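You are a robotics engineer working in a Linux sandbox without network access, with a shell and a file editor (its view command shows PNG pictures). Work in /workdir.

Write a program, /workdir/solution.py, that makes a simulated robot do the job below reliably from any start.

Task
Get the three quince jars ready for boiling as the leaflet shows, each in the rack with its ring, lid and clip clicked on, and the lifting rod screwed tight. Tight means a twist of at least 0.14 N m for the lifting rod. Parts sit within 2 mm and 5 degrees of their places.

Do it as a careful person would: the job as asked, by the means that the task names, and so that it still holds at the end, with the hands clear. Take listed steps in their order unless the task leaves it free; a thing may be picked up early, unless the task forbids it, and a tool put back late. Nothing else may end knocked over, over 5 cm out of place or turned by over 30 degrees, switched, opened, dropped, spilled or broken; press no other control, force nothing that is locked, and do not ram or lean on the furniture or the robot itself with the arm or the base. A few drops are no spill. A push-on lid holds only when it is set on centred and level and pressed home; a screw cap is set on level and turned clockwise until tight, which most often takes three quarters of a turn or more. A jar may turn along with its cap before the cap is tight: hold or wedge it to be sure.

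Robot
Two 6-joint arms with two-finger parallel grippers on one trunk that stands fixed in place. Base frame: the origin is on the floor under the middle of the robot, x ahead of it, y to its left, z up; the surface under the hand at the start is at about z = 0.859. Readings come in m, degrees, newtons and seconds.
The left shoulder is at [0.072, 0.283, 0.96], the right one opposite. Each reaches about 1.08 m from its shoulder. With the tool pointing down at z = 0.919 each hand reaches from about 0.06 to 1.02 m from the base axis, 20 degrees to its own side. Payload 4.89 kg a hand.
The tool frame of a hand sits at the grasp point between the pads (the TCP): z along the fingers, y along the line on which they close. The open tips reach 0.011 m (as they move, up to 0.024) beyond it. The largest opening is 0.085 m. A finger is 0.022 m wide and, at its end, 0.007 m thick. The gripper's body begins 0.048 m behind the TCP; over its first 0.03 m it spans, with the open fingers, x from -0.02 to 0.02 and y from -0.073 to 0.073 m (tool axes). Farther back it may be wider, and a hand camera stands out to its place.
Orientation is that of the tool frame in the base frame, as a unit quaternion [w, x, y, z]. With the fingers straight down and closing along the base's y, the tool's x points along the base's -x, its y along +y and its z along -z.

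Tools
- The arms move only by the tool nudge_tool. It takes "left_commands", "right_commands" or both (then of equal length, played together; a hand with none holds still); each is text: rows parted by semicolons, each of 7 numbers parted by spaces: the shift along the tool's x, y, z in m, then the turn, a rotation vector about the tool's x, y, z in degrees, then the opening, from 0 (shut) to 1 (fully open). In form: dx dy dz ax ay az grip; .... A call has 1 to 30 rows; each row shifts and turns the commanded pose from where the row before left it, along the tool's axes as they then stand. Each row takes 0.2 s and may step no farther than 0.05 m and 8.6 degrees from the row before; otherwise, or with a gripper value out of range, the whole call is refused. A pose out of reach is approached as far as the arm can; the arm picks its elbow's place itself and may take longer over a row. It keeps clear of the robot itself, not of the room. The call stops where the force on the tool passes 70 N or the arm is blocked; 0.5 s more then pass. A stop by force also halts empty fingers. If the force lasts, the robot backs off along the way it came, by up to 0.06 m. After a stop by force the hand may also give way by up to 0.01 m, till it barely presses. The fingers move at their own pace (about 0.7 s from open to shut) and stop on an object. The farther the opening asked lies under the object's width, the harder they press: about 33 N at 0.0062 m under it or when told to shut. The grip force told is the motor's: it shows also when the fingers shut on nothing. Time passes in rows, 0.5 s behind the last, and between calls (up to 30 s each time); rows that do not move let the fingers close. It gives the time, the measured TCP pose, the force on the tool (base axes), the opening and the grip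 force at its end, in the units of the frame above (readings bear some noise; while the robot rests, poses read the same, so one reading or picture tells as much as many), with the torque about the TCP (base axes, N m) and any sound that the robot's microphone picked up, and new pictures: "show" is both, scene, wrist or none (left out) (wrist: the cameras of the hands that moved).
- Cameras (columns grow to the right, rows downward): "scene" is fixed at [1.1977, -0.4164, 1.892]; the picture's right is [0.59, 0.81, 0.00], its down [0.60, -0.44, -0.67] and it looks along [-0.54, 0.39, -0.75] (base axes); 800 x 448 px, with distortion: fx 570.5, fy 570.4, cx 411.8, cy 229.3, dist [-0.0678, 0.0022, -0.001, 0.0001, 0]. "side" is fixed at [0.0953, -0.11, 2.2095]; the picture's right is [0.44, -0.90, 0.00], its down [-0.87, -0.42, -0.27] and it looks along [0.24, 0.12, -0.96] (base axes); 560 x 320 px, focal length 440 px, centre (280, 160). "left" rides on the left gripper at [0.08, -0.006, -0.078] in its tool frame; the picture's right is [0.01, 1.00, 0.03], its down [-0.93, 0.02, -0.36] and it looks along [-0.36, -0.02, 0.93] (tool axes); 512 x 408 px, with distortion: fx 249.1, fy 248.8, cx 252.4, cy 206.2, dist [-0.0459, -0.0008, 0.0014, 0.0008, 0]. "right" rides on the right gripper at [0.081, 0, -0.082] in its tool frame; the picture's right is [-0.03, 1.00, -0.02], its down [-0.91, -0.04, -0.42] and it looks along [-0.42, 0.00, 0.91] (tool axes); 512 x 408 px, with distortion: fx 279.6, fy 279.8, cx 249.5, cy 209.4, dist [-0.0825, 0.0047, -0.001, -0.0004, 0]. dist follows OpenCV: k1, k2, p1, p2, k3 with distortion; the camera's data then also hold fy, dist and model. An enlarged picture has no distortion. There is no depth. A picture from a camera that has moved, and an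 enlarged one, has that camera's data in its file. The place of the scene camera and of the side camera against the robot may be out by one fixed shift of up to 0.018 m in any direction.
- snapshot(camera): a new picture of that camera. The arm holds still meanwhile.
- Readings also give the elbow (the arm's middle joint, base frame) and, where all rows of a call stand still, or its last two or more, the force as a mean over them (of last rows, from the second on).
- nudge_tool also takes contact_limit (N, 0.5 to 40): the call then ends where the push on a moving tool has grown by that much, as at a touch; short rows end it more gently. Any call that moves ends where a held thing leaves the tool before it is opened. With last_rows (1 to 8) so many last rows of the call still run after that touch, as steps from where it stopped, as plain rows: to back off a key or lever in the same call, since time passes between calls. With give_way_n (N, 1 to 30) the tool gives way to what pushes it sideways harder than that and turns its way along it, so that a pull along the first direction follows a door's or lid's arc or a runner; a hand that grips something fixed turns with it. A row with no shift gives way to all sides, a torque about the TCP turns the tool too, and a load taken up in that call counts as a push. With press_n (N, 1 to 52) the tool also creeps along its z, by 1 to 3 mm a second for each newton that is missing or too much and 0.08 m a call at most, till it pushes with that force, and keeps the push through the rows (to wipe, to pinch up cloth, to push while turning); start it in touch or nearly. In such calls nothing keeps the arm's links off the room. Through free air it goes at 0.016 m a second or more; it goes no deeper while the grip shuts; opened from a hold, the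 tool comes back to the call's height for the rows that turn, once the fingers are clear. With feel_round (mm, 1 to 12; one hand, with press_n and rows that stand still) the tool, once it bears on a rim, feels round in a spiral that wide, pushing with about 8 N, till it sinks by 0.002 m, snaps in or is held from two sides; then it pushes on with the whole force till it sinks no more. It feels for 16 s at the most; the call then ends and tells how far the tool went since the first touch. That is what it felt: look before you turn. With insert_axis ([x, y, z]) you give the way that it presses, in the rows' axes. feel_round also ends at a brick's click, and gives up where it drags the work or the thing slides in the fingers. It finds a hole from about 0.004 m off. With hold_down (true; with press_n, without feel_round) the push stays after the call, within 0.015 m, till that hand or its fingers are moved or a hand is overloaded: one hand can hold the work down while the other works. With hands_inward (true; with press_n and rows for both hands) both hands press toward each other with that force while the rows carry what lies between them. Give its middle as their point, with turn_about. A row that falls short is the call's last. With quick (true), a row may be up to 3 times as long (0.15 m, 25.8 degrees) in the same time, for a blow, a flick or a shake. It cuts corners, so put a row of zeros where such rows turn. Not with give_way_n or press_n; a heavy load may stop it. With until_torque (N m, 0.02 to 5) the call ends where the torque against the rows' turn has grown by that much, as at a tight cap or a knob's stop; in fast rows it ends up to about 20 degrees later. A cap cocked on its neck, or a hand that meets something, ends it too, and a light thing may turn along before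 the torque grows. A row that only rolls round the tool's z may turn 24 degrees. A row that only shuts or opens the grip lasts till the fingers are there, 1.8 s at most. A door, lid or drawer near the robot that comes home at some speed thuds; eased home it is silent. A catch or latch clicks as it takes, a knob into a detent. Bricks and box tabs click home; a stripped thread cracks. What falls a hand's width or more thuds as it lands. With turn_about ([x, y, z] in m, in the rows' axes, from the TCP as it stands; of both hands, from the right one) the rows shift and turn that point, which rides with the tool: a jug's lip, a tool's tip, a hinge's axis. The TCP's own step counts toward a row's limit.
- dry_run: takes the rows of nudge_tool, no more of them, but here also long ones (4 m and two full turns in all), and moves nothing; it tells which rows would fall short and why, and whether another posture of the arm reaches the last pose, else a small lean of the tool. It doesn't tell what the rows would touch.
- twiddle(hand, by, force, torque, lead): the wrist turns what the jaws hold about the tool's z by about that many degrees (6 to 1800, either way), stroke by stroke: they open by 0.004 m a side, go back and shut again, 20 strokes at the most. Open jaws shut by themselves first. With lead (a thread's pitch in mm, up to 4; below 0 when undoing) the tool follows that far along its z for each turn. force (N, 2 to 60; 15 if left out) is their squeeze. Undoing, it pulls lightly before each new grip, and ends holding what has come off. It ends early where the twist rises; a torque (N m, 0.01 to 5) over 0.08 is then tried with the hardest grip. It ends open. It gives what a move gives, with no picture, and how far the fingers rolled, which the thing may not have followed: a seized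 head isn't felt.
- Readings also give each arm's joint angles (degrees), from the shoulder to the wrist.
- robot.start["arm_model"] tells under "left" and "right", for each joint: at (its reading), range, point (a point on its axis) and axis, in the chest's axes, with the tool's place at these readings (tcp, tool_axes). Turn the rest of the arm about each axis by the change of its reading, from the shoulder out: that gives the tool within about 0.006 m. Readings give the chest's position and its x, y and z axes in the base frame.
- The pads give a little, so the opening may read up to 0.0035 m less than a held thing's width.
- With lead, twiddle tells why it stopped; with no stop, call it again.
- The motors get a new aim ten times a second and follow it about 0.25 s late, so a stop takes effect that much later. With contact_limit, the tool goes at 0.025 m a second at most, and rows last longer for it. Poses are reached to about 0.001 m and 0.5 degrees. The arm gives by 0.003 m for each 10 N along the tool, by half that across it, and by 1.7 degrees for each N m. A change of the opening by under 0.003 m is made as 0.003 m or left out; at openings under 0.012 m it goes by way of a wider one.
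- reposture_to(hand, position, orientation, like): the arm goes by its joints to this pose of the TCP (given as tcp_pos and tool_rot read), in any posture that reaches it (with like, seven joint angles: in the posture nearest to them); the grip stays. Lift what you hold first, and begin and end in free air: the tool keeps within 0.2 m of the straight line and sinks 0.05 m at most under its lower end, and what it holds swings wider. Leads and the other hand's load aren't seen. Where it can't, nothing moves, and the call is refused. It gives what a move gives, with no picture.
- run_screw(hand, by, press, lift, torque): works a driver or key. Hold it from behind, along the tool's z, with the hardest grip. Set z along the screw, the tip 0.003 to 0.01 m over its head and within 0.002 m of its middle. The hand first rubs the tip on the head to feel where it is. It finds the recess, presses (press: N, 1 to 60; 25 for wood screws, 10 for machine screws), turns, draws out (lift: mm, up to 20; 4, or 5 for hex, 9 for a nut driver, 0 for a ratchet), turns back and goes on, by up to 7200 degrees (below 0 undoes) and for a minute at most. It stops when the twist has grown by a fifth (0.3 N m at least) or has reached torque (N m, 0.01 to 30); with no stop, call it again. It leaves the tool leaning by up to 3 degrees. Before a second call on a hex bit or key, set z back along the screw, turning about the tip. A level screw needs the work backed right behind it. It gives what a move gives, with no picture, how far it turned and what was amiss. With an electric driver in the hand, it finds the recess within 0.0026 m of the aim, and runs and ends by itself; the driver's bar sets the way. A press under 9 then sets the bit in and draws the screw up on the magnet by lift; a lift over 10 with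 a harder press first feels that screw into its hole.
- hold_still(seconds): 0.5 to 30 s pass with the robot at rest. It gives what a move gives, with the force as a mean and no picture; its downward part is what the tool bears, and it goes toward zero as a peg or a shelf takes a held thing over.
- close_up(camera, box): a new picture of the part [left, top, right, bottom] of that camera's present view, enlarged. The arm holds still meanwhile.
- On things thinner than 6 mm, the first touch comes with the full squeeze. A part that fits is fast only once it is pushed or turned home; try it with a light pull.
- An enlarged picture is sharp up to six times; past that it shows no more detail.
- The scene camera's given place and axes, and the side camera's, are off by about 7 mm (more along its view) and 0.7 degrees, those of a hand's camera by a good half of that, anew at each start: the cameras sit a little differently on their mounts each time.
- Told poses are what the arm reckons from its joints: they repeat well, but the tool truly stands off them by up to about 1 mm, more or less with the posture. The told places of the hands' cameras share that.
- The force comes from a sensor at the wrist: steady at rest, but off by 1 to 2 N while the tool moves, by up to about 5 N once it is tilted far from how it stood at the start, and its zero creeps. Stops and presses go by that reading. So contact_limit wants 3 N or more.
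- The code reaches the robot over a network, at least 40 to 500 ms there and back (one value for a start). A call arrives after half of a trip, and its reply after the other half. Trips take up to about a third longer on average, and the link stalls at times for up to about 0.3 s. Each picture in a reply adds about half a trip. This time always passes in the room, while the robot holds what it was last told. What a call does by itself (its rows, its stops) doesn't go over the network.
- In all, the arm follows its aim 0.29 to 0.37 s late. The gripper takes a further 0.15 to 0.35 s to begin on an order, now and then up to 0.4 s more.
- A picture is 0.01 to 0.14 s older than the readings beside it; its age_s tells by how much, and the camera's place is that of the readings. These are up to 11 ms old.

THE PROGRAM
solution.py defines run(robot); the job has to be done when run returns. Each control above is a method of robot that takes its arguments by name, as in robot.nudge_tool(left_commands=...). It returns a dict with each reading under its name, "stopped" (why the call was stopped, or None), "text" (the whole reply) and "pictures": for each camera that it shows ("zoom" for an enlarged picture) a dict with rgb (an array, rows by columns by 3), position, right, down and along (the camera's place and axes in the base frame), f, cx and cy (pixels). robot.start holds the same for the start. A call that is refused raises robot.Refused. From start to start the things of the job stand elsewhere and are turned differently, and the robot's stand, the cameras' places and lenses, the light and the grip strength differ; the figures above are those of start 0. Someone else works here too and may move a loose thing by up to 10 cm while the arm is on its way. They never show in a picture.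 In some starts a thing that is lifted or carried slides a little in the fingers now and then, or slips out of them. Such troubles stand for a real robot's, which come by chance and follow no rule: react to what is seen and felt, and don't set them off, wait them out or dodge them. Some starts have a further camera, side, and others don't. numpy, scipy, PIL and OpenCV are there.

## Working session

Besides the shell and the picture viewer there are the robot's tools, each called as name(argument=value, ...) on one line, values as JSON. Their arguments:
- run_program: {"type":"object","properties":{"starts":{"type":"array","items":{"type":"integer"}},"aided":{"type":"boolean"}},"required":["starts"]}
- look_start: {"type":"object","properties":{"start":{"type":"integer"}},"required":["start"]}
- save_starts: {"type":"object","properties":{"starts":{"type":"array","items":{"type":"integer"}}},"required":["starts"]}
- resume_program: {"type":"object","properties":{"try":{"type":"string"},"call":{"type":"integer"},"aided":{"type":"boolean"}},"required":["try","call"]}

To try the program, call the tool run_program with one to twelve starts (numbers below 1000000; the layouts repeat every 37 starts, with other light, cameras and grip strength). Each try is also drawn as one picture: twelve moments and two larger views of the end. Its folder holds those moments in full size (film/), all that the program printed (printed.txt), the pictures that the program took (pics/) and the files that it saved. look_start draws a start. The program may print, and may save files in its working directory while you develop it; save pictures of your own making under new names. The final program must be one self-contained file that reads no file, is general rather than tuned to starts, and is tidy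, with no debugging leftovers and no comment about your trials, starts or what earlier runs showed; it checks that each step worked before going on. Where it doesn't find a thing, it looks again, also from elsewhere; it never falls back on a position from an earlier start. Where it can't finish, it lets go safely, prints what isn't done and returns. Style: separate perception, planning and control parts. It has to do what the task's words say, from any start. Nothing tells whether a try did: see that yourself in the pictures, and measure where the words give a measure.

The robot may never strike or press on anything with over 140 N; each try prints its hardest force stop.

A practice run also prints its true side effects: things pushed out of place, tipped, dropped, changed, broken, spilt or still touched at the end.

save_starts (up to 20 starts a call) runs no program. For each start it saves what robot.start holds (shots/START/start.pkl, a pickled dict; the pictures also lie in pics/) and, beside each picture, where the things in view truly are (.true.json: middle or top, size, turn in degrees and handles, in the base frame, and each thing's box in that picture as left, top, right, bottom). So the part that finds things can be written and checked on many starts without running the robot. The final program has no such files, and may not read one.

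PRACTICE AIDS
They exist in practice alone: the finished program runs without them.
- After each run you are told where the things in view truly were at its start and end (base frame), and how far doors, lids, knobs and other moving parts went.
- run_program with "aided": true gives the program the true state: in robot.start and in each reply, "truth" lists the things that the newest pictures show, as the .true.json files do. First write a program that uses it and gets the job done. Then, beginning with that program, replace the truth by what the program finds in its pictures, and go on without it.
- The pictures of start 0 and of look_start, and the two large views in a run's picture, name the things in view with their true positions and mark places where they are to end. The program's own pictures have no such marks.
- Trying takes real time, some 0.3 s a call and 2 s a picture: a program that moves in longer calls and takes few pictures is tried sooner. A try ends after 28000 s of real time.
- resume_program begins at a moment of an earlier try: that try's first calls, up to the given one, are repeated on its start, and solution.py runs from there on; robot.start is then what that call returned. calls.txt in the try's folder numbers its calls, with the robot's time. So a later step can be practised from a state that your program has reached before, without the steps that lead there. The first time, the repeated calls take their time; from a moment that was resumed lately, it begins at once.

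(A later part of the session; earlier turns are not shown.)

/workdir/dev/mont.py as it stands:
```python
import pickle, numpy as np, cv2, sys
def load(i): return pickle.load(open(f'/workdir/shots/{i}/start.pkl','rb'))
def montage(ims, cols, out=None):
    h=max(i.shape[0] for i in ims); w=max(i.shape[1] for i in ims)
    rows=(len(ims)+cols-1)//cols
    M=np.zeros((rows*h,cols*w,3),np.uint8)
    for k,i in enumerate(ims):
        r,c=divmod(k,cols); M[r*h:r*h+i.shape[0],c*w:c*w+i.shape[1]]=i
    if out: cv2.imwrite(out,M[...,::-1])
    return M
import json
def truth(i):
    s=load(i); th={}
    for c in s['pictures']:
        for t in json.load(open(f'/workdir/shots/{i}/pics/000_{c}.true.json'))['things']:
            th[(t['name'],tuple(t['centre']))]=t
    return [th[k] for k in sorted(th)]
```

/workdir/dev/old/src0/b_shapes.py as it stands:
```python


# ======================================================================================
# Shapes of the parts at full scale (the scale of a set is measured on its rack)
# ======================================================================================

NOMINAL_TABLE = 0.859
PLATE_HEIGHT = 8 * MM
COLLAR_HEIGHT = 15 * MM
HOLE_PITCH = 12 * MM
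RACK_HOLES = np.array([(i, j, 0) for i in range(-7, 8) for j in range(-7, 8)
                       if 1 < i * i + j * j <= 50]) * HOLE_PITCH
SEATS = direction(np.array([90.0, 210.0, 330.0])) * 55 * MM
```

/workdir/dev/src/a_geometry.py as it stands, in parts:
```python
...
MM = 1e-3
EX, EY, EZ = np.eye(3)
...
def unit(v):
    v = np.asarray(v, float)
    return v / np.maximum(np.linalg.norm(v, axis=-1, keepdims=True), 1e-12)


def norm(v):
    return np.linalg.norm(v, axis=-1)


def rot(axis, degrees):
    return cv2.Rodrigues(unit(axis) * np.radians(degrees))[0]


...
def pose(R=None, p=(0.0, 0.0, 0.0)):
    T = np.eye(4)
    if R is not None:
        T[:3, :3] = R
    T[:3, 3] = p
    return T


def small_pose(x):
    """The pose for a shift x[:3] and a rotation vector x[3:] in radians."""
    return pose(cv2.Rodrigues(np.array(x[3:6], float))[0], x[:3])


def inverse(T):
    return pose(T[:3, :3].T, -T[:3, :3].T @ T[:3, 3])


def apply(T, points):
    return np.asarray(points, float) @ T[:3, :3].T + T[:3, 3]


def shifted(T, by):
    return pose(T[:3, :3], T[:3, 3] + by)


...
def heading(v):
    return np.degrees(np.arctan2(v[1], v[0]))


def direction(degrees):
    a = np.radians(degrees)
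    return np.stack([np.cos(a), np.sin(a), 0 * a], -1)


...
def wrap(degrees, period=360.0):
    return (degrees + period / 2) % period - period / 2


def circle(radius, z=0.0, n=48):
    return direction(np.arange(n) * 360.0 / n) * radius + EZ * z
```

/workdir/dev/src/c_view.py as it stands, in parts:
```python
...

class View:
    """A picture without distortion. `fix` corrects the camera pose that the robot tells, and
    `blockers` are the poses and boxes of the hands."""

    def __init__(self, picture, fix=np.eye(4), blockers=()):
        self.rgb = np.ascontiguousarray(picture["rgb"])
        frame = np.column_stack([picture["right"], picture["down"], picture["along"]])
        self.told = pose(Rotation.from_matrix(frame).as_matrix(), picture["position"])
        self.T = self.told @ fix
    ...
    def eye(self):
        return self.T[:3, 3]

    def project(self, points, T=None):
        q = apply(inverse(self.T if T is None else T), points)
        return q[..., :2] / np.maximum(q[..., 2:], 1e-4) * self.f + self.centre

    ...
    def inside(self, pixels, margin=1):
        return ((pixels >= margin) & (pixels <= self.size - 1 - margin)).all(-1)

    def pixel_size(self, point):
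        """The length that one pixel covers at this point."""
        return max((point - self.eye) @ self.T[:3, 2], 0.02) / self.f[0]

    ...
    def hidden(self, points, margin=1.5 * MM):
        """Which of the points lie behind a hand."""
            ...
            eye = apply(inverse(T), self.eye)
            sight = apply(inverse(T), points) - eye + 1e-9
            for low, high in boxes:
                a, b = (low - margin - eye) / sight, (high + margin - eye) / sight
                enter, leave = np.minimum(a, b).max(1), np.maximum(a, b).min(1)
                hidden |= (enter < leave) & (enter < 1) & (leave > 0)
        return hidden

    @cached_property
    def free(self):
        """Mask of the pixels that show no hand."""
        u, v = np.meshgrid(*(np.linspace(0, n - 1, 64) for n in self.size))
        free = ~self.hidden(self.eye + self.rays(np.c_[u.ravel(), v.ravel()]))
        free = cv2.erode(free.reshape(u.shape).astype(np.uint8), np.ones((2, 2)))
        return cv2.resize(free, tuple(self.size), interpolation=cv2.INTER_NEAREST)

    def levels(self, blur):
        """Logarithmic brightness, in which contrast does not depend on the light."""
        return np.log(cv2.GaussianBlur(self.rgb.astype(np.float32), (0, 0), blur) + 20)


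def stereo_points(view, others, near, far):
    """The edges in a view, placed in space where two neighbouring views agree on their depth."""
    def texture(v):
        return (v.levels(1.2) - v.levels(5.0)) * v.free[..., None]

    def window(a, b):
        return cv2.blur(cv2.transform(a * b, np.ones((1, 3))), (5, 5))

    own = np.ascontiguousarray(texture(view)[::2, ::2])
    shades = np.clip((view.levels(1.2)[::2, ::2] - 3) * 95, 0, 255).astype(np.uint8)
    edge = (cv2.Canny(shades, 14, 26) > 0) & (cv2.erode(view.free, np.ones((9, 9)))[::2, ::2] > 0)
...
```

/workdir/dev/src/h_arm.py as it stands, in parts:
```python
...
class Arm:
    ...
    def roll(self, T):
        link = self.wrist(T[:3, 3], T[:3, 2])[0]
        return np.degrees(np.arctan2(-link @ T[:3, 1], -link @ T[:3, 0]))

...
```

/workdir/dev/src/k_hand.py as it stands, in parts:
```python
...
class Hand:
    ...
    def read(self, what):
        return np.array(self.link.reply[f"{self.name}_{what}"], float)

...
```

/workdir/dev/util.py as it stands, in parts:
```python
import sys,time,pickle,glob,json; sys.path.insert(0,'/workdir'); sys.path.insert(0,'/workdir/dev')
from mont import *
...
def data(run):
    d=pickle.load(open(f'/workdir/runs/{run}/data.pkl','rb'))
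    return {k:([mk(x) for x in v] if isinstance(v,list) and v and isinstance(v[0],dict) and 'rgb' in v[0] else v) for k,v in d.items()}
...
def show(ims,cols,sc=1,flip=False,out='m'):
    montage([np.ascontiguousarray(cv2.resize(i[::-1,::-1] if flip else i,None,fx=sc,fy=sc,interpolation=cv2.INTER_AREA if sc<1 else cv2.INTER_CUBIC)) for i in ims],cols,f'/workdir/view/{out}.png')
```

run_program(starts=[37,39,43,45,51,52,55,58,62,64,69,73], aided=true)

```text
start 37: the program ran to its end; ended at 187 s after 194 calls; force stops 0; side effects: none; picture: runs/013_start37/film.png
truly, at the start (base frame, m): bottling rack middle [0.544, 0.114, 0.873], turned 170.0 degrees; bottling jar middle [0.539, 0.372, 0.906], turned 119.0 degrees; rubber ring middle [0.608, -0.068, 0.879], turned 179.0 degrees; glass lid middle [0.528, -0.053, 0.877], turned 16.0 degrees; bottling jar middle [0.612, 0.476, 0.906], turned -76.0 degrees; rubber ring middle [0.603, -0.16, 0.879], turned 176.0 degrees; glass lid middle [0.532, -0.145, 0.877], turned 50.0 degrees; bottling jar middle [0.535, 0.295, 0.906], turned -152.0 degrees; rubber ring middle [0.599, -0.252, 0.879], turned -4.0 degrees; glass lid middle [0.419, -0.252, 0.877], turned 151.0 degrees; spring clip middle [0.459, 0.454, 0.876], turned 142.0 degrees; spring clip middle [0.685, 0.492, 0.876], turned 170.0 degrees; spring clip middle [0.524, 0.523, 0.871], turned 177.0 degrees; lifting rod middle [0.46, 0.303, 0.876], turned -115.0 degrees; bottling rack right board middle [0.535, -0.155, 0.868], turned -94.0 degrees; bottling rack left board middle [0.588, 0.383, 0.879], turned -85.0 degrees
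truly, at the end (base frame, m): bottling rack middle [0.544, 0.114, 0.873], turned 170.0 degrees; bottling jar middle [0.539, 0.372, 0.906], turned 119.0 degrees; rubber ring middle [0.608, -0.068, 0.879], turned 179.0 degrees; glass lid middle [0.528, -0.053, 0.877], turned 16.0 degrees; bottling jar middle [0.612, 0.476, 0.906], turned -76.0 degrees; rubber ring middle [0.603, -0.16, 0.879], turned 176.0 degrees; glass lid middle [0.532, -0.145, 0.877], turned 50.0 degrees; bottling jar middle [0.535, 0.295, 0.906], turned -152.0 degrees; rubber ring middle [0.599, -0.252, 0.879], turned -4.0 degrees; glass lid middle [0.419, -0.252, 0.877], turned 151.0 degrees; spring clip middle [0.459, 0.454, 0.876], turned 142.0 degrees; spring clip middle [0.685, 0.492, 0.876], turned 170.0 degrees; spring clip middle [0.524, 0.523, 0.871], turned 177.0 degrees; lifting rod middle [0.46, 0.303, 0.876], turned -115.0 degrees; bottling rack left board middle [0.588, 0.383, 0.879], turned -85.0 degrees; oat cup middle [0.687, -0.538, 0.896], turned -125.0 degrees

start 39: the program ran to its end; ended at 233 s after 194 calls; force stops 0; side effects: none; picture: runs/013_start39/film.png
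truly, at the start (base frame, m): bottling rack middle [0.617, 0.106, 0.872], turned -73.0 degrees; bottling jar middle [0.452, 0.427, 0.904], turned -7.0 degrees; rubber ring middle [0.655, -0.073, 0.879], turned -4.0 degrees; glass lid middle [0.532, -0.031, 0.876], turned -16.0 degrees; bottling jar middle [0.588, 0.589, 0.883], turned 17.0 degrees; rubber ring middle [0.662, -0.156, 0.879], turned 175.0 degrees; glass lid middle [0.585, -0.16, 0.876], turned 57.0 degrees; bottling jar middle [0.562, 0.443, 0.904], turned 84.0 degrees; rubber ring middle [0.662, -0.238, 0.879], turned 4.0 degrees; glass lid middle [0.539, -0.236, 0.876], turned 85.0 degrees; spring clip middle [0.726, 0.289, 0.864], turned 60.0 degrees; spring clip middle [0.635, 0.482, 0.875], turned -87.0 degrees; spring clip middle [0.535, 0.338, 0.875], turned -22.0 degrees; lifting rod middle [0.603, 0.249, 0.875], turned -80.0 degrees; bottling rack left board middle [0.57, 0.378, 0.878], turned -77.0 degrees; bottling rack right board middle [0.596, -0.156, 0.868], turned -90.0 degrees
truly, at the end (base frame, m): bottling rack middle [0.617, 0.106, 0.872], turned -73.0 degrees; bottling jar middle [0.452, 0.427, 0.904], turned -7.0 degrees; rubber ring middle [0.655, -0.073, 0.879], turned -4.0 degrees; glass lid middle [0.532, -0.031, 0.876], turned -16.0 degrees; bottling jar middle [0.588, 0.589, 0.883], turned 17.0 degrees; rubber ring middle [0.662, -0.156, 0.879], turned 175.0 degrees; glass lid middle [0.585, -0.16, 0.876], turned 57.0 degrees; bottling jar middle [0.562, 0.443, 0.904], turned 84.0 degrees; rubber ring middle [0.662, -0.238, 0.879], turned 4.0 degrees; glass lid middle [0.539, -0.236, 0.876], turned 85.0 degrees; spring clip middle [0.726, 0.289, 0.864], turned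 60.0 degrees; spring clip middle [0.635, 0.482, 0.875], turned -87.0 degrees; spring clip middle [0.535, 0.338, 0.875], turned -22.0 degrees; lifting rod middle [0.603, 0.249, 0.875], turned -80.0 degrees; bottling rack left board middle [0.57, 0.378, 0.878], turned -77.0 degrees; juice glass middle [0.707, 0.636, 0.9], turned 121.0 degrees

start 43: the program ran to its end; ended at 193 s after 194 calls; force stops 0; side effects: none; picture: runs/013_start43/film.png
truly, at the start (base frame, m): bottling rack middle [0.579, 0.083, 0.869], turned -82.0 degrees; bottling jar middle [0.417, 0.439, 0.901], turned 123.0 degrees; rubber ring middle [0.677, -0.094, 0.875], turned 13.0 degrees; glass lid middle [0.48, -0.085, 0.872], turned -26.0 degrees; bottling jar middle [0.658, 0.413, 0.901], turned -135.0 degrees; rubber ring middle [0.679, -0.177, 0.875], turned -2.0 degrees; glass lid middle [0.49, -0.166, 0.872], turned 80.0 degrees; bottling jar middle [0.717, 0.337, 0.894], turned 102.0 degrees; rubber ring middle [0.687, -0.262, 0.875], turned -1.0 degrees; glass lid middle [0.577, -0.229, 0.872], turned -30.0 degrees; spring clip middle [0.482, 0.229, 0.86], turned -167.0 degrees; spring clip middle [0.56, 0.382, 0.871], turned -20.0 degrees; spring clip middle [0.655, 0.5, 0.871], turned 57.0 degrees; lifting rod middle [0.445, 0.338, 0.872], turned 115.0 degrees; bottling rack right board middle [0.612, -0.178, 0.864], turned -88.0 degrees; bottling rack left board middle [0.542, 0.395, 0.874], turned -81.0 degrees
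truly, at the end (base frame, m): bottling rack middle [0.579, 0.083, 0.869], turned -82.0 degrees; bottling jar middle [0.417, 0.439, 0.901], turned 123.0 degrees; rubber ring middle [0.677, -0.094, 0.875], turned 13.0 degrees; glass lid middle [0.48, -0.085, 0.872], turned -26.0 degrees; bottling jar middle [0.658, 0.413, 0.901], turned -135.0 degrees; rubber ring middle [0.679, -0.177, 0.875], turned -2.0 degrees; glass lid middle [0.49, -0.166, 0.872], turned 80.0 degrees; bottling jar middle [0.717, 0.337, 0.894], turned 102.0 degrees; rubber ring middle [0.687, -0.262, 0.875], turned -1.0 degrees; glass lid middle [0.577, -0.229, 0.872], turned -30.0 degrees; spring clip middle [0.482, 0.229, 0.86], turned -167.0 degrees; spring clip middle [0.56, 0.382, 0.871], turned -20.0 degrees; spring clip middle [0.655, 0.5, 0.871], turned 57.0 degrees; lifting rod middle [0.445, 0.338, 0.872], turned 115.0 degrees; bottling rack left board middle [0.542, 0.395, 0.874], turned -81.0 degrees; juice glass middle [0.677, 0.632, 0.9], turned 107.0 degrees

start 45: the program ran to its end; ended at 210 s after 194 calls; force stops 0; side effects: none; picture: runs/013_start45/film.png
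truly, at the start (base frame, m): bottling rack middle [0.568, 0.108, 0.866], turned -82.0 degrees; bottling jar middle [0.449, 0.446, 0.898], turned -151.0 degrees; rubber ring middle [0.584, -0.095, 0.873], turned 169.0 degrees; glass lid middle [0.372, -0.038, 0.866], turned 79.0 degrees; bottling jar middle [0.556, 0.505, 0.898], turned -66.0 degrees; rubber ring middle [0.576, -0.183, 0.873], turned -11.0 degrees; glass lid middle [0.488, -0.153, 0.87], turned 180.0 degrees; bottling jar middle [0.621, 0.336, 0.898], turned 110.0 degrees; rubber ring middle [0.571, -0.269, 0.873], turned 169.0 degrees; glass lid middle [0.452, -0.274, 0.87], turned 164.0 degrees; spring clip middle [0.715, 0.389, 0.869], turned -41.0 degrees; spring clip middle [0.703, 0.275, 0.869], turned -118.0 degrees; spring clip middle [0.484, 0.504, 0.869], turned 169.0 degrees; lifting rod middle [0.494, 0.302, 0.873], turned -119.0 degrees; bottling rack right board middle [0.511, -0.176, 0.862], turned -96.0 degrees; bottling rack left board middle [0.571, 0.376, 0.872], turned -99.0 degrees
truly, at the end (base frame, m): bottling rack middle [0.568, 0.108, 0.866], turned -82.0 degrees; bottling jar middle [0.449, 0.446, 0.898], turned -151.0 degrees; rubber ring middle [0.584, -0.095, 0.873], turned 169.0 degrees; glass lid middle [0.372, -0.038, 0.866], turned 79.0 degrees; bottling jar middle [0.556, 0.505, 0.898], turned -66.0 degrees; rubber ring middle [0.576, -0.183, 0.873], turned -11.0 degrees; glass lid middle [0.488, -0.153, 0.87], turned 180.0 degrees; bottling jar middle [0.621, 0.336, 0.898], turned 110.0 degrees; rubber ring middle [0.571, -0.269, 0.873], turned 169.0 degrees; glass lid middle [0.452, -0.274, 0.87], turned 164.0 degrees; spring clip middle [0.715, 0.389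, 0.869], turned -41.0 degrees; spring clip middle [0.703, 0.275, 0.869], turned -118.0 degrees; spring clip middle [0.484, 0.504, 0.869], turned 169.0 degrees; lifting rod middle [0.494, 0.302, 0.873], turned -119.0 degrees; bottling rack left board middle [0.571, 0.376, 0.872], turned -99.0 degrees; oat cup middle [0.636, -0.559, 0.889], turned -126.0 degrees
truly, parts that move: fondue fork drawer slides from 0 (shut) to 361 (open) mm: 0 at the start, 0 to 0 on the way, 0 at the end; linen drawer slides from 0 (shut) to 361 (open) mm: 0 at the start, 0 to 0 on the way, 0 at the end

start 51: the program ran to its end; ended at 171 s after 194 calls; force stops 0; side effects: none; picture: runs/013_start51/film.png
truly, at the start (base frame, m): bottling rack middle [0.469, 0.106, 0.873], turned 104.0 degrees; bottling jar middle [0.453, 0.376, 0.905], turned -173.0 degrees; rubber ring middle [0.575, -0.056, 0.88], turned -3.0 degrees; glass lid middle [0.384, -0.03, 0.877], turned 157.0 degrees; bottling jar middle [0.535, 0.589, 0.884], turned 175.0 degrees; rubber ring middle [0.566, -0.148, 0.88], turned -24.0 degrees; glass lid middle [0.432, -0.131, 0.877], turned 24.0 degrees; bottling jar middle [0.731, 0.345, 0.884], turned 90.0 degrees; rubber ring middle [0.562, -0.242, 0.88], turned 172.0 degrees; glass lid middle [0.441, -0.205, 0.877], turned 122.0 degrees; spring clip middle [0.627, 0.402, 0.875], turned 75.0 degrees; spring clip middle [0.611, 0.517, 0.875], turned -139.0 degrees; spring clip middle [0.532, 0.396, 0.875], turned -79.0 degrees; lifting rod middle [0.469, 0.5, 0.882], turned -7.0 degrees; bottling rack right board middle [0.505, -0.144, 0.868], turned -94.0 degrees; bottling rack left board middle [0.528, 0.4, 0.878], turned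 -96.0 degrees
truly, at the end (base frame, m): bottling rack middle [0.469, 0.106, 0.873], turned 104.0 degrees; bottling jar middle [0.453, 0.376, 0.905], turned -173.0 degrees; rubber ring middle [0.575, -0.056, 0.88], turned -3.0 degrees; glass lid middle [0.384, -0.03, 0.877], turned 157.0 degrees; bottling jar middle [0.535, 0.589, 0.884], turned 175.0 degrees; rubber ring middle [0.566, -0.148, 0.88], turned -24.0 degrees; glass lid middle [0.432, -0.131, 0.877], turned 24.0 degrees; bottling jar middle [0.731, 0.345, 0.884], turned 90.0 degrees; rubber ring middle [0.562, -0.242, 0.88], turned 172.0 degrees; glass lid middle [0.441, -0.205, 0.877], turned 122.0 degrees; spring clip middle [0.627, 0.402, 0.875], turned 75.0 degrees; spring clip middle [0.611, 0.517, 0.875], turned -139.0 degrees; spring clip middle [0.532, 0.396, 0.875], turned -79.0 degrees; lifting rod middle [0.469, 0.5, 0.882], turned -7.0 degrees; bottling rack left board middle [0.528, 0.4, 0.878], turned -96.0 degrees; oat cup middle [0.677, -0.521, 0.896], turned -121.0 degrees
truly, parts that move: fondue fork drawer slides from 0 (shut) to 361 (open) mm: 0 at the start, 0 to 0 on the way, 0 at the end; linen drawer slides from 0 (shut) to 361 (open) mm: 0 at the start, 0 to 0 on the way, 0 at the end

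start 52: the program ran to its end; ended at 194 s after 194 calls; force stops 0; side effects: none; picture: runs/013_start52/film.png
truly, at the start (base frame, m): bottling rack middle [0.551, 0.078, 0.882], turned -95.0 degrees; bottling jar middle [0.413, 0.406, 0.914], turned 33.0 degrees; rubber ring middle [0.564, -0.104, 0.89], turned 5.0 degrees; glass lid middle [0.426, -0.085, 0.887], turned -85.0 degrees; bottling jar middle [0.554, 0.445, 0.914], turned 81.0 degrees; rubber ring middle [0.57, -0.195, 0.89], turned -173.0 degrees; glass lid middle [0.388, -0.219, 0.887], turned -64.0 degrees; bottling jar middle [0.487, 0.381, 0.914], turned -150.0 degrees; rubber ring middle [0.576, -0.286, 0.89], turned -2.0 degrees; glass lid middle [0.484, -0.297, 0.887], turned -41.0 degrees; spring clip middle [0.64, 0.392, 0.884], turned 25.0 degrees; spring clip middle [0.365, 0.465, 0.885], turned -11.0 degrees; spring clip middle [0.601, 0.271, 0.901], turned -153.0 degrees; lifting rod middle [0.539, 0.254, 0.948], turned -136.0 degrees; hazelnut cup middle [0.692, -0.399, 0.906], turned -118.0 degrees; bottling rack left board middle [0.491, 0.363, 0.888], turned -86.0 degrees
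truly, at the end (base frame, m): bottling rack middle [0.551, 0.078, 0.882], turned -95.0 degrees; bottling jar middle [0.413, 0.406, 0.914], turned 33.0 degrees; rubber ring middle [0.564, -0.104, 0.89], turned 5.0 degrees; glass lid middle [0.426, -0.085, 0.887], turned -85.0 degrees; bottling jar middle [0.554, 0.445, 0.914], turned 81.0 degrees; rubber ring middle [0.57, -0.195, 0.89], turned -173.0 degrees; glass lid middle [0.388, -0.219, 0.887], turned -64.0 degrees; bottling jar middle [0.487, 0.381, 0.914], turned -150.0 degrees; rubber ring middle [0.576, -0.286, 0.89], turned -2.0 degrees; glass lid middle [0.484, -0.297, 0.887], turned -41.0 degrees; spring clip middle [0.64, 0.392, 0.884], turned 25.0 degrees; spring clip middle [0.365, 0.465, 0.885], turned -11.0 degrees; spring clip middle [0.601, 0.271, 0.901], turned -153.0 degrees; lifting rod middle [0.539, 0.254, 0.948], turned -136.0 degrees; bottling rack left board middle [0.491, 0.363, 0.888], turned -86.0 degrees; juice glass middle [0.6, 0.558, 0.909], turned 66.0 degrees

start 55: the program ran to its end; ended at 226 s after 194 calls; force stops 0; side effects: none; picture: runs/013_start55/film.png
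truly, at the start (base frame, m): bottling rack middle [0.569, 0.092, 0.877], turned -87.0 degrees; bottling jar middle [0.511, 0.488, 0.909], turned 20.0 degrees; rubber ring middle [0.618, -0.095, 0.884], turned -23.0 degrees; glass lid middle [0.521, -0.077, 0.882], turned -152.0 degrees; bottling jar middle [0.543, 0.22, 0.898], turned -70.0 degrees; rubber ring middle [0.615, -0.178, 0.884], turned -20.0 degrees; glass lid middle [0.436, -0.24, 0.882], turned 156.0 degrees; bottling jar middle [0.765, 0.305, 0.888], turned 86.0 degrees; rubber ring middle [0.613, -0.264, 0.884], turned -15.0 degrees; glass lid middle [0.5, -0.287, 0.882], turned 10.0 degrees; spring clip middle [0.409, 0.232, 0.868], turned 174.0 degrees; spring clip middle [0.583, 0.371, 0.88], turned 122.0 degrees; spring clip middle [0.653, 0.476, 0.88], turned 43.0 degrees; lifting rod middle [0.444, 0.434, 0.886], turned -83.0 degrees; bottling rack left board middle [0.557, 0.377, 0.883], turned -97.0 degrees; bottling rack right board middle [0.552, -0.18, 0.873], turned -91.0 degrees
truly, at the end (base frame, m): bottling rack middle [0.569, 0.092, 0.877], turned -87.0 degrees; bottling jar middle [0.511, 0.488, 0.909], turned 20.0 degrees; rubber ring middle [0.618, -0.095, 0.884], turned -23.0 degrees; glass lid middle [0.521, -0.077, 0.882], turned -152.0 degrees; bottling jar middle [0.543, 0.22, 0.898], turned -70.0 degrees; rubber ring middle [0.615, -0.178, 0.884], turned -20.0 degrees; glass lid middle [0.436, -0.24, 0.882], turned 156.0 degrees; bottling jar middle [0.765, 0.305, 0.888], turned 86.0 degrees; rubber ring middle [0.613, -0.264, 0.884], turned -15.0 degrees; glass lid middle [0.5, -0.287, 0.882], turned 10.0 degrees; spring clip middle [0.409, 0.232, 0.868], turned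 174.0 degrees; spring clip middle [0.583, 0.371, 0.88], turned 122.0 degrees; spring clip middle [0.653, 0.476, 0.88], turned 43.0 degrees; lifting rod middle [0.444, 0.434, 0.886], turned -83.0 degrees; bottling rack left board middle [0.557, 0.377, 0.883], turned -97.0 degrees; juice glass middle [0.705, 0.554, 0.904], turned 91.0 degrees

start 58: the program ran to its end; ended at 207 s after 194 calls; force stops 0; side effects: none; picture: runs/013_start58/film.png
truly, at the start (base frame, m): bottling rack middle [0.508, 0.156, 0.87], turned -73.0 degrees; bottling jar middle [0.684, 0.325, 0.896], turned 94.0 degrees; rubber ring middle [0.629, -0.019, 0.877], turned -171.0 degrees; glass lid middle [0.434, -0.028, 0.874], turned 39.0 degrees; bottling jar middle [0.455, 0.538, 0.902], turned 146.0 degrees; rubber ring middle [0.643, -0.105, 0.877], turned -165.0 degrees; glass lid middle [0.473, -0.142, 0.874], turned 16.0 degrees; bottling jar middle [0.719, 0.405, 0.882], turned 97.0 degrees; rubber ring middle [0.651, -0.195, 0.877], turned 5.0 degrees; glass lid middle [0.501, -0.221, 0.874], turned -178.0 degrees; spring clip middle [0.377, 0.499, 0.873], turned 170.0 degrees; spring clip middle [0.576, 0.492, 0.873], turned -17.0 degrees; spring clip middle [0.485, 0.453, 0.873], turned -157.0 degrees; lifting rod middle [0.377, 0.385, 0.873], turned -122.0 degrees; bottling rack right board middle [0.572, -0.115, 0.866], turned -84.0 degrees; bottling rack left board middle [0.505, 0.429, 0.876], turned -83.0 degrees
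truly, at the end (base frame, m): bottling rack middle [0.508, 0.156, 0.87], turned -73.0 degrees; bottling jar middle [0.684, 0.325, 0.896], turned 94.0 degrees; rubber ring middle [0.629, -0.019, 0.877], turned -171.0 degrees; glass lid middle [0.434, -0.028, 0.874], turned 39.0 degrees; bottling jar middle [0.455, 0.538, 0.902], turned 146.0 degrees; rubber ring middle [0.643, -0.105, 0.877], turned -165.0 degrees; glass lid middle [0.473, -0.142, 0.874], turned 16.0 degrees; bottling jar middle [0.719, 0.405, 0.882], turned 97.0 degrees; rubber ring middle [0.651, -0.195, 0.877], turned 5.0 degrees; glass lid middle [0.501, -0.221, 0.874], turned -178.0 degrees; spring clip middle [0.377, 0.499, 0.873], turned 170.0 degrees; spring clip middle [0.576, 0.492, 0.873], turned -17.0 degrees; spring clip middle [0.485, 0.453, 0.873], turned -157.0 degrees; lifting rod middle [0.377, 0.385, 0.873], turned -122.0 degrees; bottling rack left board middle [0.505, 0.429, 0.876], turned -83.0 degrees; juice glass middle [0.642, 0.635, 0.901], turned 96.0 degrees

start 62: the program ran to its end; ended at 240 s after 194 calls; force stops 0; side effects: none; picture: runs/013_start62/film.png
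truly, at the start (base frame, m): bottling rack middle [0.611, -0.044, 0.884], turned -106.0 degrees; bottling jar middle [0.651, 0.247, 0.916], turned -102.0 degrees; rubber ring middle [0.664, -0.238, 0.89], turned -175.0 degrees; glass lid middle [0.494, -0.273, 0.888], turned -9.0 degrees; bottling jar middle [0.515, 0.254, 0.916], turned 161.0 degrees; rubber ring middle [0.663, -0.335, 0.89], turned -177.0 degrees; glass lid middle [0.48, -0.372, 0.888], turned 71.0 degrees; bottling jar middle [0.839, 0.202, 0.896], turned -99.0 degrees; rubber ring middle [0.658, -0.433, 0.89], turned 162.0 degrees; glass lid middle [0.521, -0.43, 0.888], turned 0.0 degrees; spring clip middle [0.478, 0.099, 0.89], turned -106.0 degrees; spring clip middle [0.766, 0.295, 0.887], turned -94.0 degrees; spring clip middle [0.587, 0.183, 0.887], turned -169.0 degrees; lifting rod middle [0.551, 0.349, 0.889], turned 86.0 degrees; bottling rack right board middle [0.595, -0.334, 0.879], turned -91.0 degrees; hazelnut cup middle [0.773, -0.535, 0.907], turned -122.0 degrees
truly, at the end (base frame, m): bottling rack middle [0.611, -0.044, 0.884], turned -106.0 degrees; bottling jar middle [0.651, 0.247, 0.916], turned -102.0 degrees; rubber ring middle [0.664, -0.238, 0.89], turned -175.0 degrees; glass lid middle [0.494, -0.273, 0.888], turned -9.0 degrees; bottling jar middle [0.515, 0.254, 0.916], turned 161.0 degrees; rubber ring middle [0.663, -0.335, 0.89], turned -177.0 degrees; glass lid middle [0.48, -0.372, 0.888], turned 71.0 degrees; bottling jar middle [0.839, 0.202, 0.896], turned -99.0 degrees; rubber ring middle [0.658, -0.433, 0.89], turned 162.0 degrees; glass lid middle [0.521, -0.43, 0.888], turned 0.0 degrees; spring clip middle [0.478, 0.099, 0.89], turned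 -106.0 degrees; spring clip middle [0.766, 0.295, 0.887], turned -94.0 degrees; spring clip middle [0.587, 0.183, 0.887], turned -169.0 degrees; lifting rod middle [0.551, 0.349, 0.889], turned 86.0 degrees; orange half middle [0.902, 0.316, 0.9], turned 88.0 degrees; orange half middle [0.904, 0.395, 0.9], turned 88.0 degrees

start 64: the program ran to its end; ended at 183 s after 194 calls; force stops 0; side effects: none; picture: runs/013_start64/film.png
truly, at the start (base frame, m): bottling rack middle [0.578, 0.169, 0.882], turned -83.0 degrees; bottling jar middle [0.555, 0.429, 0.915], turned 167.0 degrees; rubber ring middle [0.673, -0.002, 0.889], turned -21.0 degrees; glass lid middle [0.468, 0.012, 0.887], turned -154.0 degrees; bottling jar middle [0.501, 0.519, 0.915], turned 62.0 degrees; rubber ring middle [0.667, -0.093, 0.889], turned 180.0 degrees; glass lid middle [0.485, -0.059, 0.887], turned 131.0 degrees; bottling jar middle [0.722, 0.248, 0.894], turned 16.0 degrees; rubber ring middle [0.665, -0.174, 0.889], turned -179.0 degrees; glass lid middle [0.576, -0.156, 0.887], turned 30.0 degrees; spring clip middle [0.53, 0.317, 0.885], turned 69.0 degrees; spring clip middle [0.46, 0.415, 0.885], turned -152.0 degrees; spring clip middle [0.747, 0.309, 0.881], turned -88.0 degrees; lifting rod middle [0.643, 0.391, 0.892], turned -168.0 degrees; bottling rack right board middle [0.601, -0.089, 0.878], turned -91.0 degrees; hazelnut cup middle [0.783, -0.317, 0.905], turned -118.0 degrees
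truly, at the end (base frame, m): bottling rack middle [0.578, 0.169, 0.882], turned -83.0 degrees; bottling jar middle [0.555, 0.429, 0.915], turned 167.0 degrees; rubber ring middle [0.673, -0.002, 0.889], turned -21.0 degrees; glass lid middle [0.468, 0.012, 0.887], turned -154.0 degrees; bottling jar middle [0.501, 0.519, 0.915], turned 62.0 degrees; rubber ring middle [0.667, -0.093, 0.889], turned 180.0 degrees; glass lid middle [0.485, -0.059, 0.887], turned 131.0 degrees; bottling jar middle [0.722, 0.248, 0.894], turned 16.0 degrees; rubber ring middle [0.665, -0.174, 0.889], turned -179.0 degrees; glass lid middle [0.576, -0.156, 0.887], turned 30.0 degrees; spring clip middle [0.53, 0.317, 0.885], turned 69.0 degrees; spring clip middle [0.46, 0.415, 0.885], turned -152.0 degrees; spring clip middle [0.747, 0.309, 0.881], turned -88.0 degrees; lifting rod middle [0.643, 0.391, 0.892], turned -168.0 degrees; bottling rack left board middle [0.591, 0.428, 0.888], turned -88.0 degrees
truly, parts that move: fondue fork drawer slides from 0 (shut) to 361 (open) mm: 0 at the start, 0 to 0 on the way, 0 at the end

start 69: the program ran to its end; ended at 291 s after 194 calls; force stops 0; side effects: none; picture: runs/013_start69/film.png
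truly, at the start (base frame, m): bottling rack middle [0.683, -0.018, 0.867], turned -82.0 degrees; bottling jar middle [0.549, 0.347, 0.899], turned -80.0 degrees; rubber ring middle [0.762, -0.182, 0.875], turned 7.0 degrees; glass lid middle [0.568, -0.222, 0.872], turned -110.0 degrees; bottling jar middle [0.563, 0.193, 0.899], turned -41.0 degrees; rubber ring middle [0.764, -0.272, 0.875], turned -180.0 degrees; glass lid middle [0.688, -0.284, 0.872], turned -124.0 degrees; bottling jar middle [0.755, 0.402, 0.899], turned -70.0 degrees; rubber ring middle [0.764, -0.357, 0.875], turned 4.0 degrees; glass lid middle [0.686, -0.357, 0.872], turned 70.0 degrees; spring clip middle [0.808, 0.233, 0.87], turned 134.0 degrees; spring clip middle [0.714, 0.273, 0.87], turned -41.0 degrees; spring clip middle [0.836, 0.147, 0.859], turned 25.0 degrees; lifting rod middle [0.761, 0.15, 0.933], turned 9.0 degrees; bottling rack right board middle [0.699, -0.272, 0.863], turned -89.0 degrees; bottling rack left board middle [0.673, 0.262, 0.873], turned -79.0 degrees
truly, at the end (base frame, m): bottling rack middle [0.683, -0.018, 0.867], turned -82.0 degrees; bottling jar middle [0.549, 0.347, 0.899], turned -80.0 degrees; rubber ring middle [0.762, -0.182, 0.875], turned 7.0 degrees; glass lid middle [0.568, -0.222, 0.872], turned -110.0 degrees; bottling jar middle [0.563, 0.193, 0.899], turned -41.0 degrees; rubber ring middle [0.764, -0.272, 0.875], turned -180.0 degrees; glass lid middle [0.688, -0.284, 0.872], turned -124.0 degrees; bottling jar middle [0.755, 0.402, 0.899], turned -70.0 degrees; rubber ring middle [0.764, -0.357, 0.875], turned 4.0 degrees; glass lid middle [0.686, -0.357, 0.872], turned 70.0 degrees; spring clip middle [0.808, 0.233, 0.87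], turned 134.0 degrees; spring clip middle [0.714, 0.273, 0.87], turned -41.0 degrees; spring clip middle [0.836, 0.147, 0.859], turned 25.0 degrees; lifting rod middle [0.761, 0.15, 0.933], turned 9.0 degrees; raclette cheese slice middle [0.56, 0.695, 0.861]; cheese plate middle [0.598, 0.697, 0.857], turned 92.0 degrees

start 73: the program ran to its end; ended at 212 s after 194 calls; force stops 0; side effects: none; picture: runs/013_start73/film.png
truly, at the start (base frame, m): bottling rack middle [0.48, 0.113, 0.865], turned -81.0 degrees; bottling jar middle [0.542, 0.413, 0.898], turned 17.0 degrees; rubber ring middle [0.572, -0.063, 0.872], turned 175.0 degrees; glass lid middle [0.399, -0.01, 0.87], turned -10.0 degrees; bottling jar middle [0.46, 0.522, 0.898], turned 39.0 degrees; rubber ring middle [0.562, -0.155, 0.872], turned -4.0 degrees; glass lid middle [0.462, -0.115, 0.87], turned 106.0 degrees; bottling jar middle [0.685, 0.483, 0.898], turned 47.0 degrees; rubber ring middle [0.557, -0.251, 0.872], turned 175.0 degrees; glass lid middle [0.388, -0.225, 0.87], turned 10.0 degrees; spring clip middle [0.641, 0.339, 0.868], turned -10.0 degrees; spring clip middle [0.528, 0.5, 0.868], turned -107.0 degrees; spring clip middle [0.688, 0.237, 0.87], turned 36.0 degrees; lifting rod middle [0.388, 0.43, 0.869], turned 158.0 degrees; bottling rack left board middle [0.543, 0.4, 0.871], turned -105.0 degrees; bottling rack right board middle [0.494, -0.151, 0.86], turned -95.0 degrees
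truly, at the end (base frame, m): bottling rack middle [0.48, 0.113, 0.865], turned -81.0 degrees; bottling jar middle [0.542, 0.413, 0.898], turned 17.0 degrees; rubber ring middle [0.572, -0.063, 0.872], turned 175.0 degrees; glass lid middle [0.399, -0.01, 0.87], turned -10.0 degrees; bottling jar middle [0.46, 0.522, 0.898], turned 39.0 degrees; rubber ring middle [0.562, -0.155, 0.872], turned -4.0 degrees; glass lid middle [0.462, -0.115, 0.87], turned 106.0 degrees; bottling jar middle [0.685, 0.483, 0.898], turned 47.0 degrees; rubber ring middle [0.557, -0.251, 0.872], turned 175.0 degrees; glass lid middle [0.388, -0.225, 0.87], turned 10.0 degrees; spring clip middle [0.641, 0.339, 0.868], turned -10.0 degrees; spring clip middle [0.528, 0.5, 0.868], turned -107.0 degrees; spring clip middle [0.688, 0.237, 0.87], turned 36.0 degrees; lifting rod middle [0.388, 0.43, 0.869], turned 158.0 degrees; bottling rack left board middle [0.543, 0.4, 0.871], turned -105.0 degrees; oat cup middle [0.64, -0.542, 0.888], turned -124.0 degrees
```

```bash
cd /workdir
grep -hE "STOP|\|" runs/013_*/log.txt | cut -c1-250 | head -5
cat >> dev/src/b_shapes.py <<'E'
def walk(corners, spacing):
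    """Evenly spaced points along a chain of straight pieces, and its direction at them."""
    pieces = np.diff(corners, axis=0)
    ends = np.cumsum(norm(pieces))
    count = max(int(ends[-1] / spacing), 1)
    along = (np.arange(count) + 0.5) * ends[-1] / count
    piece = np.searchsorted(ends, along)
    return corners[piece + 1] - unit(pieces[piece]) * (ends[piece] - along)[:, None], unit(pieces[piece])


class Turned:
    """A solid of revolution about z. `profile` is its outer line and `rims` are the circles that
    show on it, both as (radius, z); `inner_rims` show through its glass."""

    round = True

    def __init__(self, scale, profile, rims, inner_rims=()):
        self.profile = np.array(profile) * MM * scale
        self.flank, self.slope = walk(self.profile, 2.5 * MM)
        circles = [circle(r * MM * scale, z * MM * scale, int(1.6 * r) + 6)
                   for r, z in (*rims, *inner_rims)]
        self.points = np.vstack(circles)
        self.clear = np.arange(len(self.points)) >= sum(map(len, circles[:len(rims)]))
        self.cloud = np.vstack([circle(r, z, 20) for r, z in (*self.profile, *self.flank[::3])])
        self.middle = EZ * self.profile[-1, 1] / 2

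    def outline(self, eye):
        """The points and directions of the edges that show from there."""
        (r, z), (dr, dz) = self.flank.T, self.slope.T
        cosine = (r + dr / np.maximum(dz, 1e-6) * (eye[2] - z)) / max(norm(eye[:2]), 1e-6)
        shows = np.abs(cosine) < 0.97
        spread = np.degrees(np.arccos(cosine[shows]))
        outward = direction(heading(eye) + np.r_[spread, -spread])
        r, z, dr, dz = (np.tile(v[shows], 2)[:, None] for v in (r, z, dr, dz))
        points = np.vstack([self.points, outward * r + EZ * z])
        tangents = np.vstack([unit(np.cross(EZ, self.points)), outward * dr + EZ * dz])
        way = points + unit(eye - points) * np.geomspace(2 * MM, 0.14, 20)[:, None, None]
        wall = np.interp(way[..., 2], self.profile[:, 1], self.profile[:, 0], 0, 0)
        shows = (norm(way[..., :2]) > wall - 0.4 * MM).all(0)
        shows[:len(self.clear)] |= self.clear
        return points[shows], tangents[shows]


class Extruded:
    """A flat figure drawn out between two heights, then turned by R. Its `loops` run with the
    material on their left."""

    round = False

    def __init__(self, scale, loops, heights, R=np.eye(3)):
        loops = [np.c_[loop, np.zeros(len(loop))] * MM * scale for loop in loops]
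        self.heights, self.R = np.array(heights) * MM * scale, R
        self.starts = np.vstack(loops)
        self.sides = np.vstack([np.roll(loop, -1, 0) - loop for loop in loops])
        before = np.vstack([loop - np.roll(loop, 1, 0) for loop in loops])
        sharp = (unit(before) * unit(self.sides)).sum(1) < 0.8
        line, along = (np.vstack(v) for v in
                       zip(*(walk(np.vstack([loop, loop[0]]), 2.5 * MM) for loop in loops)))
        groups = [(line + EZ * z, along, np.cross(along, EZ)) for z in self.heights]
        outward = unit(np.cross(unit(before) + unit(self.sides), EZ))[sharp]
        for z in np.arange(self.heights[0] + 3.5 * MM, self.heights[1] - MM, 4.5 * MM):
            groups.append((self.starts[sharp] + EZ * z, 0 * outward + EZ, outward))
        self.points, self.tangents, self.outward = (np.vstack(v) for v in zip(*groups))
        self.cloud = self.points @ R.T
        self.middle = (self.cloud.min(0) + self.cloud.max(0)) / 2

    def outline(self, eye):
        """The points and directions of the edges that show from there."""
        def cross(a, b):
            return a[..., 0] * b[..., 1] - a[..., 1] * b[..., 0]

        sight = (eye @ self.R - self.points)[:, None]
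        offset = self.starts - (self.points + self.outward * 0.02 * MM)[:, None]
        slant = cross(sight, self.sides) + 1e-15
        way, share = cross(offset, self.sides) / slant, cross(offset, sight) / slant
        z = self.points[:, 2:] + way * sight[..., 2]
        shows = ~((way > 0) & (share >= 0) & (share <= 1)
                  & (z > self.heights[0]) & (z < self.heights[1])).any(1)
        return self.cloud[shows], self.tangents[shows] @ self.R.T


def jar_shape(scale):
    return Turned(scale, [(24, 0), (27, 3), (27, 50), (25, 54), (27, 56), (27, 63), (20.5, 63.1),
                          (20.5, 73)], [(27, 63), (20.5, 73), (26.5, 1.5)], [(17.5, 68)])


def lid_shape(scale):
    return Turned(scale, [(27, 0), (27, 12.5), (25.5, 14)], [(26.5, 13.5)], [(27, 0), (22, 0)])


def rod_shape(scale):
    return Turned(scale, [(7.5, 0), (7.5, 15), (5, 21), (5, 112), (11, 112.1), (11, 121),
                          (16, 121.1), (16, 141), (12, 145)], [(7.5, 0), (16, 121.1), (14, 144)])


def ring_shape(scale):
    rim = direction(np.linspace(12, 348, 37))[:, :2] * 27
    tab = [(36.5, -5.5), (39, -3.5), (39, 3.5), (36.5, 5.5)]
    return Extruded(scale, [np.vstack([rim, tab]), circle(21, n=36)[::-1, :2]], (0, 3))


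def clip_shape(scale):
    half = np.array([(31, -28.5), (26.5, -25.2), (29.2, -21.8), (29.2, -2.5), (27, 0), (15, 0),
                     (11, 11.2)])
    line = np.vstack([half, half[::-1] * [-1, 1]])
    outward = unit(np.diff(line, axis=0))[:, ::-1] * [1, -1]
    mitre = np.vstack([outward[0], outward]) + np.vstack([outward, outward[-1]])
    mitre /= (mitre ** 2).sum(1, keepdims=True)
    return Extruded(scale, [np.vstack([line + mitre, (line - mitre)[::-1]])], (-6, 6), rot(EX, 90))


E
python3 - <<'E'
p='/workdir/dev/src/c_view.py'; s=open(p).read()
s=s.replace('''

def stereo_points''','''
    @cached_property
    def edges(self):
        return edge_field(self.levels(0.8))


def edge_field(levels):
    """Squared colour contrast at each pixel, as a vector at twice the angle of its normal."""
    gx, gy = (cv2.Scharr(levels, -1, *order, scale=1 / 32 / FAINT_EDGE) for order in ((1, 0), (0, 1)))
    return cv2.merge([cv2.transform(v, np.ones((1, 3))) for v in (gx * gx - gy * gy, 2 * gx * gy)])


def sample(image, pixels):
    """The image at a two-dimensional array of places."""
    return cv2.remap(image, pixels.astype(np.float32), None, cv2.INTER_LINEAR)


def stereo_points''').replace("class View:","FAINT_EDGE = 0.035\n\n\nclass View:")
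open(p,'w').write(s)
E
cat > dev/src/e_fit.py <<'E'
# ======================================================================================
# Perception: finding the parts and fitting their outlines to the edges in the pictures
# ======================================================================================

def seen_outline(shape, T, view):
    """The edge points of a part that this view can show, and the directions across them."""
    points, tangents = shape.outline(apply(inverse(T), view.eye))
    points = apply(T, points)
    across = np.cross(unit(points - view.eye), tangents @ T[:3, :3].T)
    shows = (norm(across) > 0.25) & view.inside(view.project(points), 3)
    if shows.any() and not sample(view.free, view.project(points[shows])[None]).all():
        shows &= ~view.hidden(points)
    return points[shows], unit(across[shows])


def edge_offsets(view, points, across, reach):
    """For each point, how far off the likeliest edge lies, and how distinct that is (0 to 1)."""
    pixel = view.pixel_size(points.mean(0))
    reach = np.hypot(reach, pixel)
    steps = np.arange(-int(2 * reach / pixel) - 2, int(2 * reach / pixel) + 3)
    pixels = view.project(points)
    normal = view.project(points + across * pixel) - pixels
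    field = sample(view.edges, pixels[:, None] + normal[:, None] * steps[:, None])
    double = 2 * np.arctan2(normal[:, 1:], normal[:, :1])
    strength = np.sqrt(np.maximum(2 * (field[..., 0] * np.cos(double) + field[..., 1] * np.sin(double))
                                  - norm(field), 0))
    before, here, after = strength[:, :-2], strength[:, 1:-1], strength[:, 2:]
    offsets = (steps[1:-1] + 0.5 * (after - before) / np.maximum(2 * here - before - after, 1e-6)) * pixel
    peaks = here * (here >= before) * (here > after)
    best = np.arange(len(points)), (peaks / (peaks + 1.5) * np.exp(-0.5 * (offsets / reach) ** 2)).argmax(1)
    return offsets[best] * (peaks[best] > 0), peaks[best] ** 2 / (peaks[best] ** 2 + 1)


def agreement(shape, T, views):
    """The share of a part's outline that lies on edges in the views."""
    total, count = 0.0, 15.0
    for view in views:
        points, across = seen_outline(shape, T, view)
        if len(points):
            offsets, distinct = edge_offsets(view, points, across, 0.4 * MM)
            slack = np.hypot(0.6 * MM, 1.1 * view.pixel_size(T[:3, 3]))
            total, count = total + distinct @ np.exp(-(offsets / slack) ** 4), count + len(points)
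    return total / count


def fit_outline(shape, T, views, reach=3 * MM, freedom=np.eye(6)):
    """Moves a part until its outline lies on the edges within reach. The rows of `freedom`
    are the shifts and turns (base axes, about its middle) that it may make."""
    basis = freedom * [1, 1, 1, 30, 30, 30]
    for reach in np.geomspace(reach, 0.4 * MM, 4 + int(1.5 * reach / MM)):
        middle = apply(T, shape.middle)
        evidence = []
        for view in views:
            points, across = seen_outline(shape, T, view)
            if len(points):
                slack = np.hypot(0.6 * reach, 0.5 * view.pixel_size(middle))
                offsets, distinct = edge_offsets(view, points, across, reach)
                effect = np.c_[across, np.cross(points - middle, across)] @ basis.T
                evidence.append(np.c_[effect / slack, offsets / slack, distinct])
        if not evidence:
            break
        evidence = np.vstack(evidence)
        effect, offsets, distinct = evidence[:, :-2], evidence[:, -2], evidence[:, -1]
        change = np.zeros(len(basis))
        for _ in range(4):
            weighted = effect.T * distinct / (1 + (offsets - effect @ change) ** 2)
            change = np.linalg.solve(weighted @ effect + np.eye(len(basis)) / (2 * reach) ** 2,
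                                     weighted @ offsets)
        change = change @ basis
        if shape.round:
            change[3:] -= T[:3, 2] * (T[:3, 2] @ change[3:])
        T = shifted(small_pose(change) @ shifted(T, -middle), middle)
    return T


E
cat >> dev/util.py <<'E'
RUNS=[r.split('/')[-1] for r in sorted(glob.glob('/workdir/runs/013_*'))]
def overlay(v,shape,T,rad=.05,size=256,col=(255,0,255),text=None,others=()):
    m=apply(T,shape.middle); c=v.project(m); h=rad/v.pixel_size(m); k=size/(2*h)
    A=np.array([[k,0,-k*(c[0]-h)],[0,k,-k*(c[1]-h)]]); im=cv2.warpAffine(v.rgb,A,(size,size),flags=cv2.INTER_CUBIC)
    for sh,TT,cl in ((shape,T,col),*others):
        if cl is None: continue
        p,_=seen_outline(sh,TT,v)
        for q in v.project(p)*k+A[:,2]:
            x,y=int(round(q[0])),int(round(q[1]))
            if 0<=x<size and 0<=y<size: im[y,x]=cl; im[y:y+(size>200)+1,x]=cl
    if text: cv2.putText(im,text,(2,12),0,.42,(0,0,0),3); cv2.putText(im,text,(2,12),0,.42,(255,255,0),1)
    return im
E
cat > dev/t_rz.py <<'E'
import sys; sys.path.insert(0,'/workdir/dev')
from util import *
out=[]
for name,mkshape,zr in (('bottling jar',jar_shape,(-3,77)),('glass lid',lid_shape,(-4,18))):
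    rs=np.arange(14,30,.2); zs=np.arange(zr[1],zr[0],-.4); A=np.zeros((3,len(zs),len(rs))); N=np.zeros(3)
    for r in RUNS:
        d=data(r); s=d['rackleft'][1]; sh=mkshape(s)
        for k in d:
            if k.startswith('near '+name):
                t=d['truth '+k]
                if t['tilt']>1: continue
                T0=pose(None,np.array(t['centre'])-sh.middle); T=fit_outline(sh,T0,d[k],1*MM,np.eye(6)[:2])
                if name=='glass lid' or 1: T=T0
                for v in d[k]:
                    e=v.eye-T[:3,3]
                    for a in np.arange(0,360,15):
                        u=direction(a+heading(e)); P=T[:3,3]+(u*rs[None,:,None]+EZ*zs[:,None,None])*MM*s
                        uv=v.project(P); tn=v.project(P+np.cross(EZ,u)*MM)-uv; db=2*np.arctan2(tn[...,0],-tn[...,1]); f=sample(v.edges,uv)
                        q=np.maximum(2*(f[...,0]*np.cos(db)+f[...,1]*np.sin(db))-norm(f),0); q=np.sqrt(q); g=0 if abs(wrap(a))<60 else 1 if abs(wrap(a))<=120 else 2
                        A[g]+=q/(q+1.5); N[g]+=1
    A/=N[:,None,None]
    for a in (*A,A.mean(0)):
        im=cv2.applyColorMap(np.clip(cv2.resize(a,None,fx=2,fy=4)*380,0,255).astype(np.uint8),cv2.COLORMAP_JET)[...,::-1].copy()
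        for z in range(0,zr[1],5): y=int((zr[1]-z)*10+2); im[y,::6]=255; cv2.putText(im,str(z),(0,y),0,.35,(255,255,255))
        for r in (15,20,25): x=int((r-14)*10+1); im[::6,x]=255; cv2.putText(im,str(r),(x,10),0,.35,(255,255,255))
        out.append(im)
show(out,8)
E
python3 dev/t_rz.py
```

```text
#113 [116s] t=140.9 nudge_tool {'left_commands': 8} p=[0.8721, 0.1949, 1.0826] F=[-0.2, 0.1, 0.4] M=[-0.02, -0.04, 0.01] w=0.0852 ff=0.1 | left hand out of reach, approached as far as the arm can: row 7 (row 7: joint 3 at its end (1 is at the shoulde
#117 [120s] t=146.2 nudge_tool {'left_commands': 14} p=[0.8533, 0.252, 1.1431] F=[0.0, 0.1, 0.4] M=[0.0, 0.0, 0.0] w=0.0852 ff=0.0 | left hand out of reach, approached as far as the arm can: row 3 (row 3: joint 3 at its end (1 is at the shoulder); sh
```

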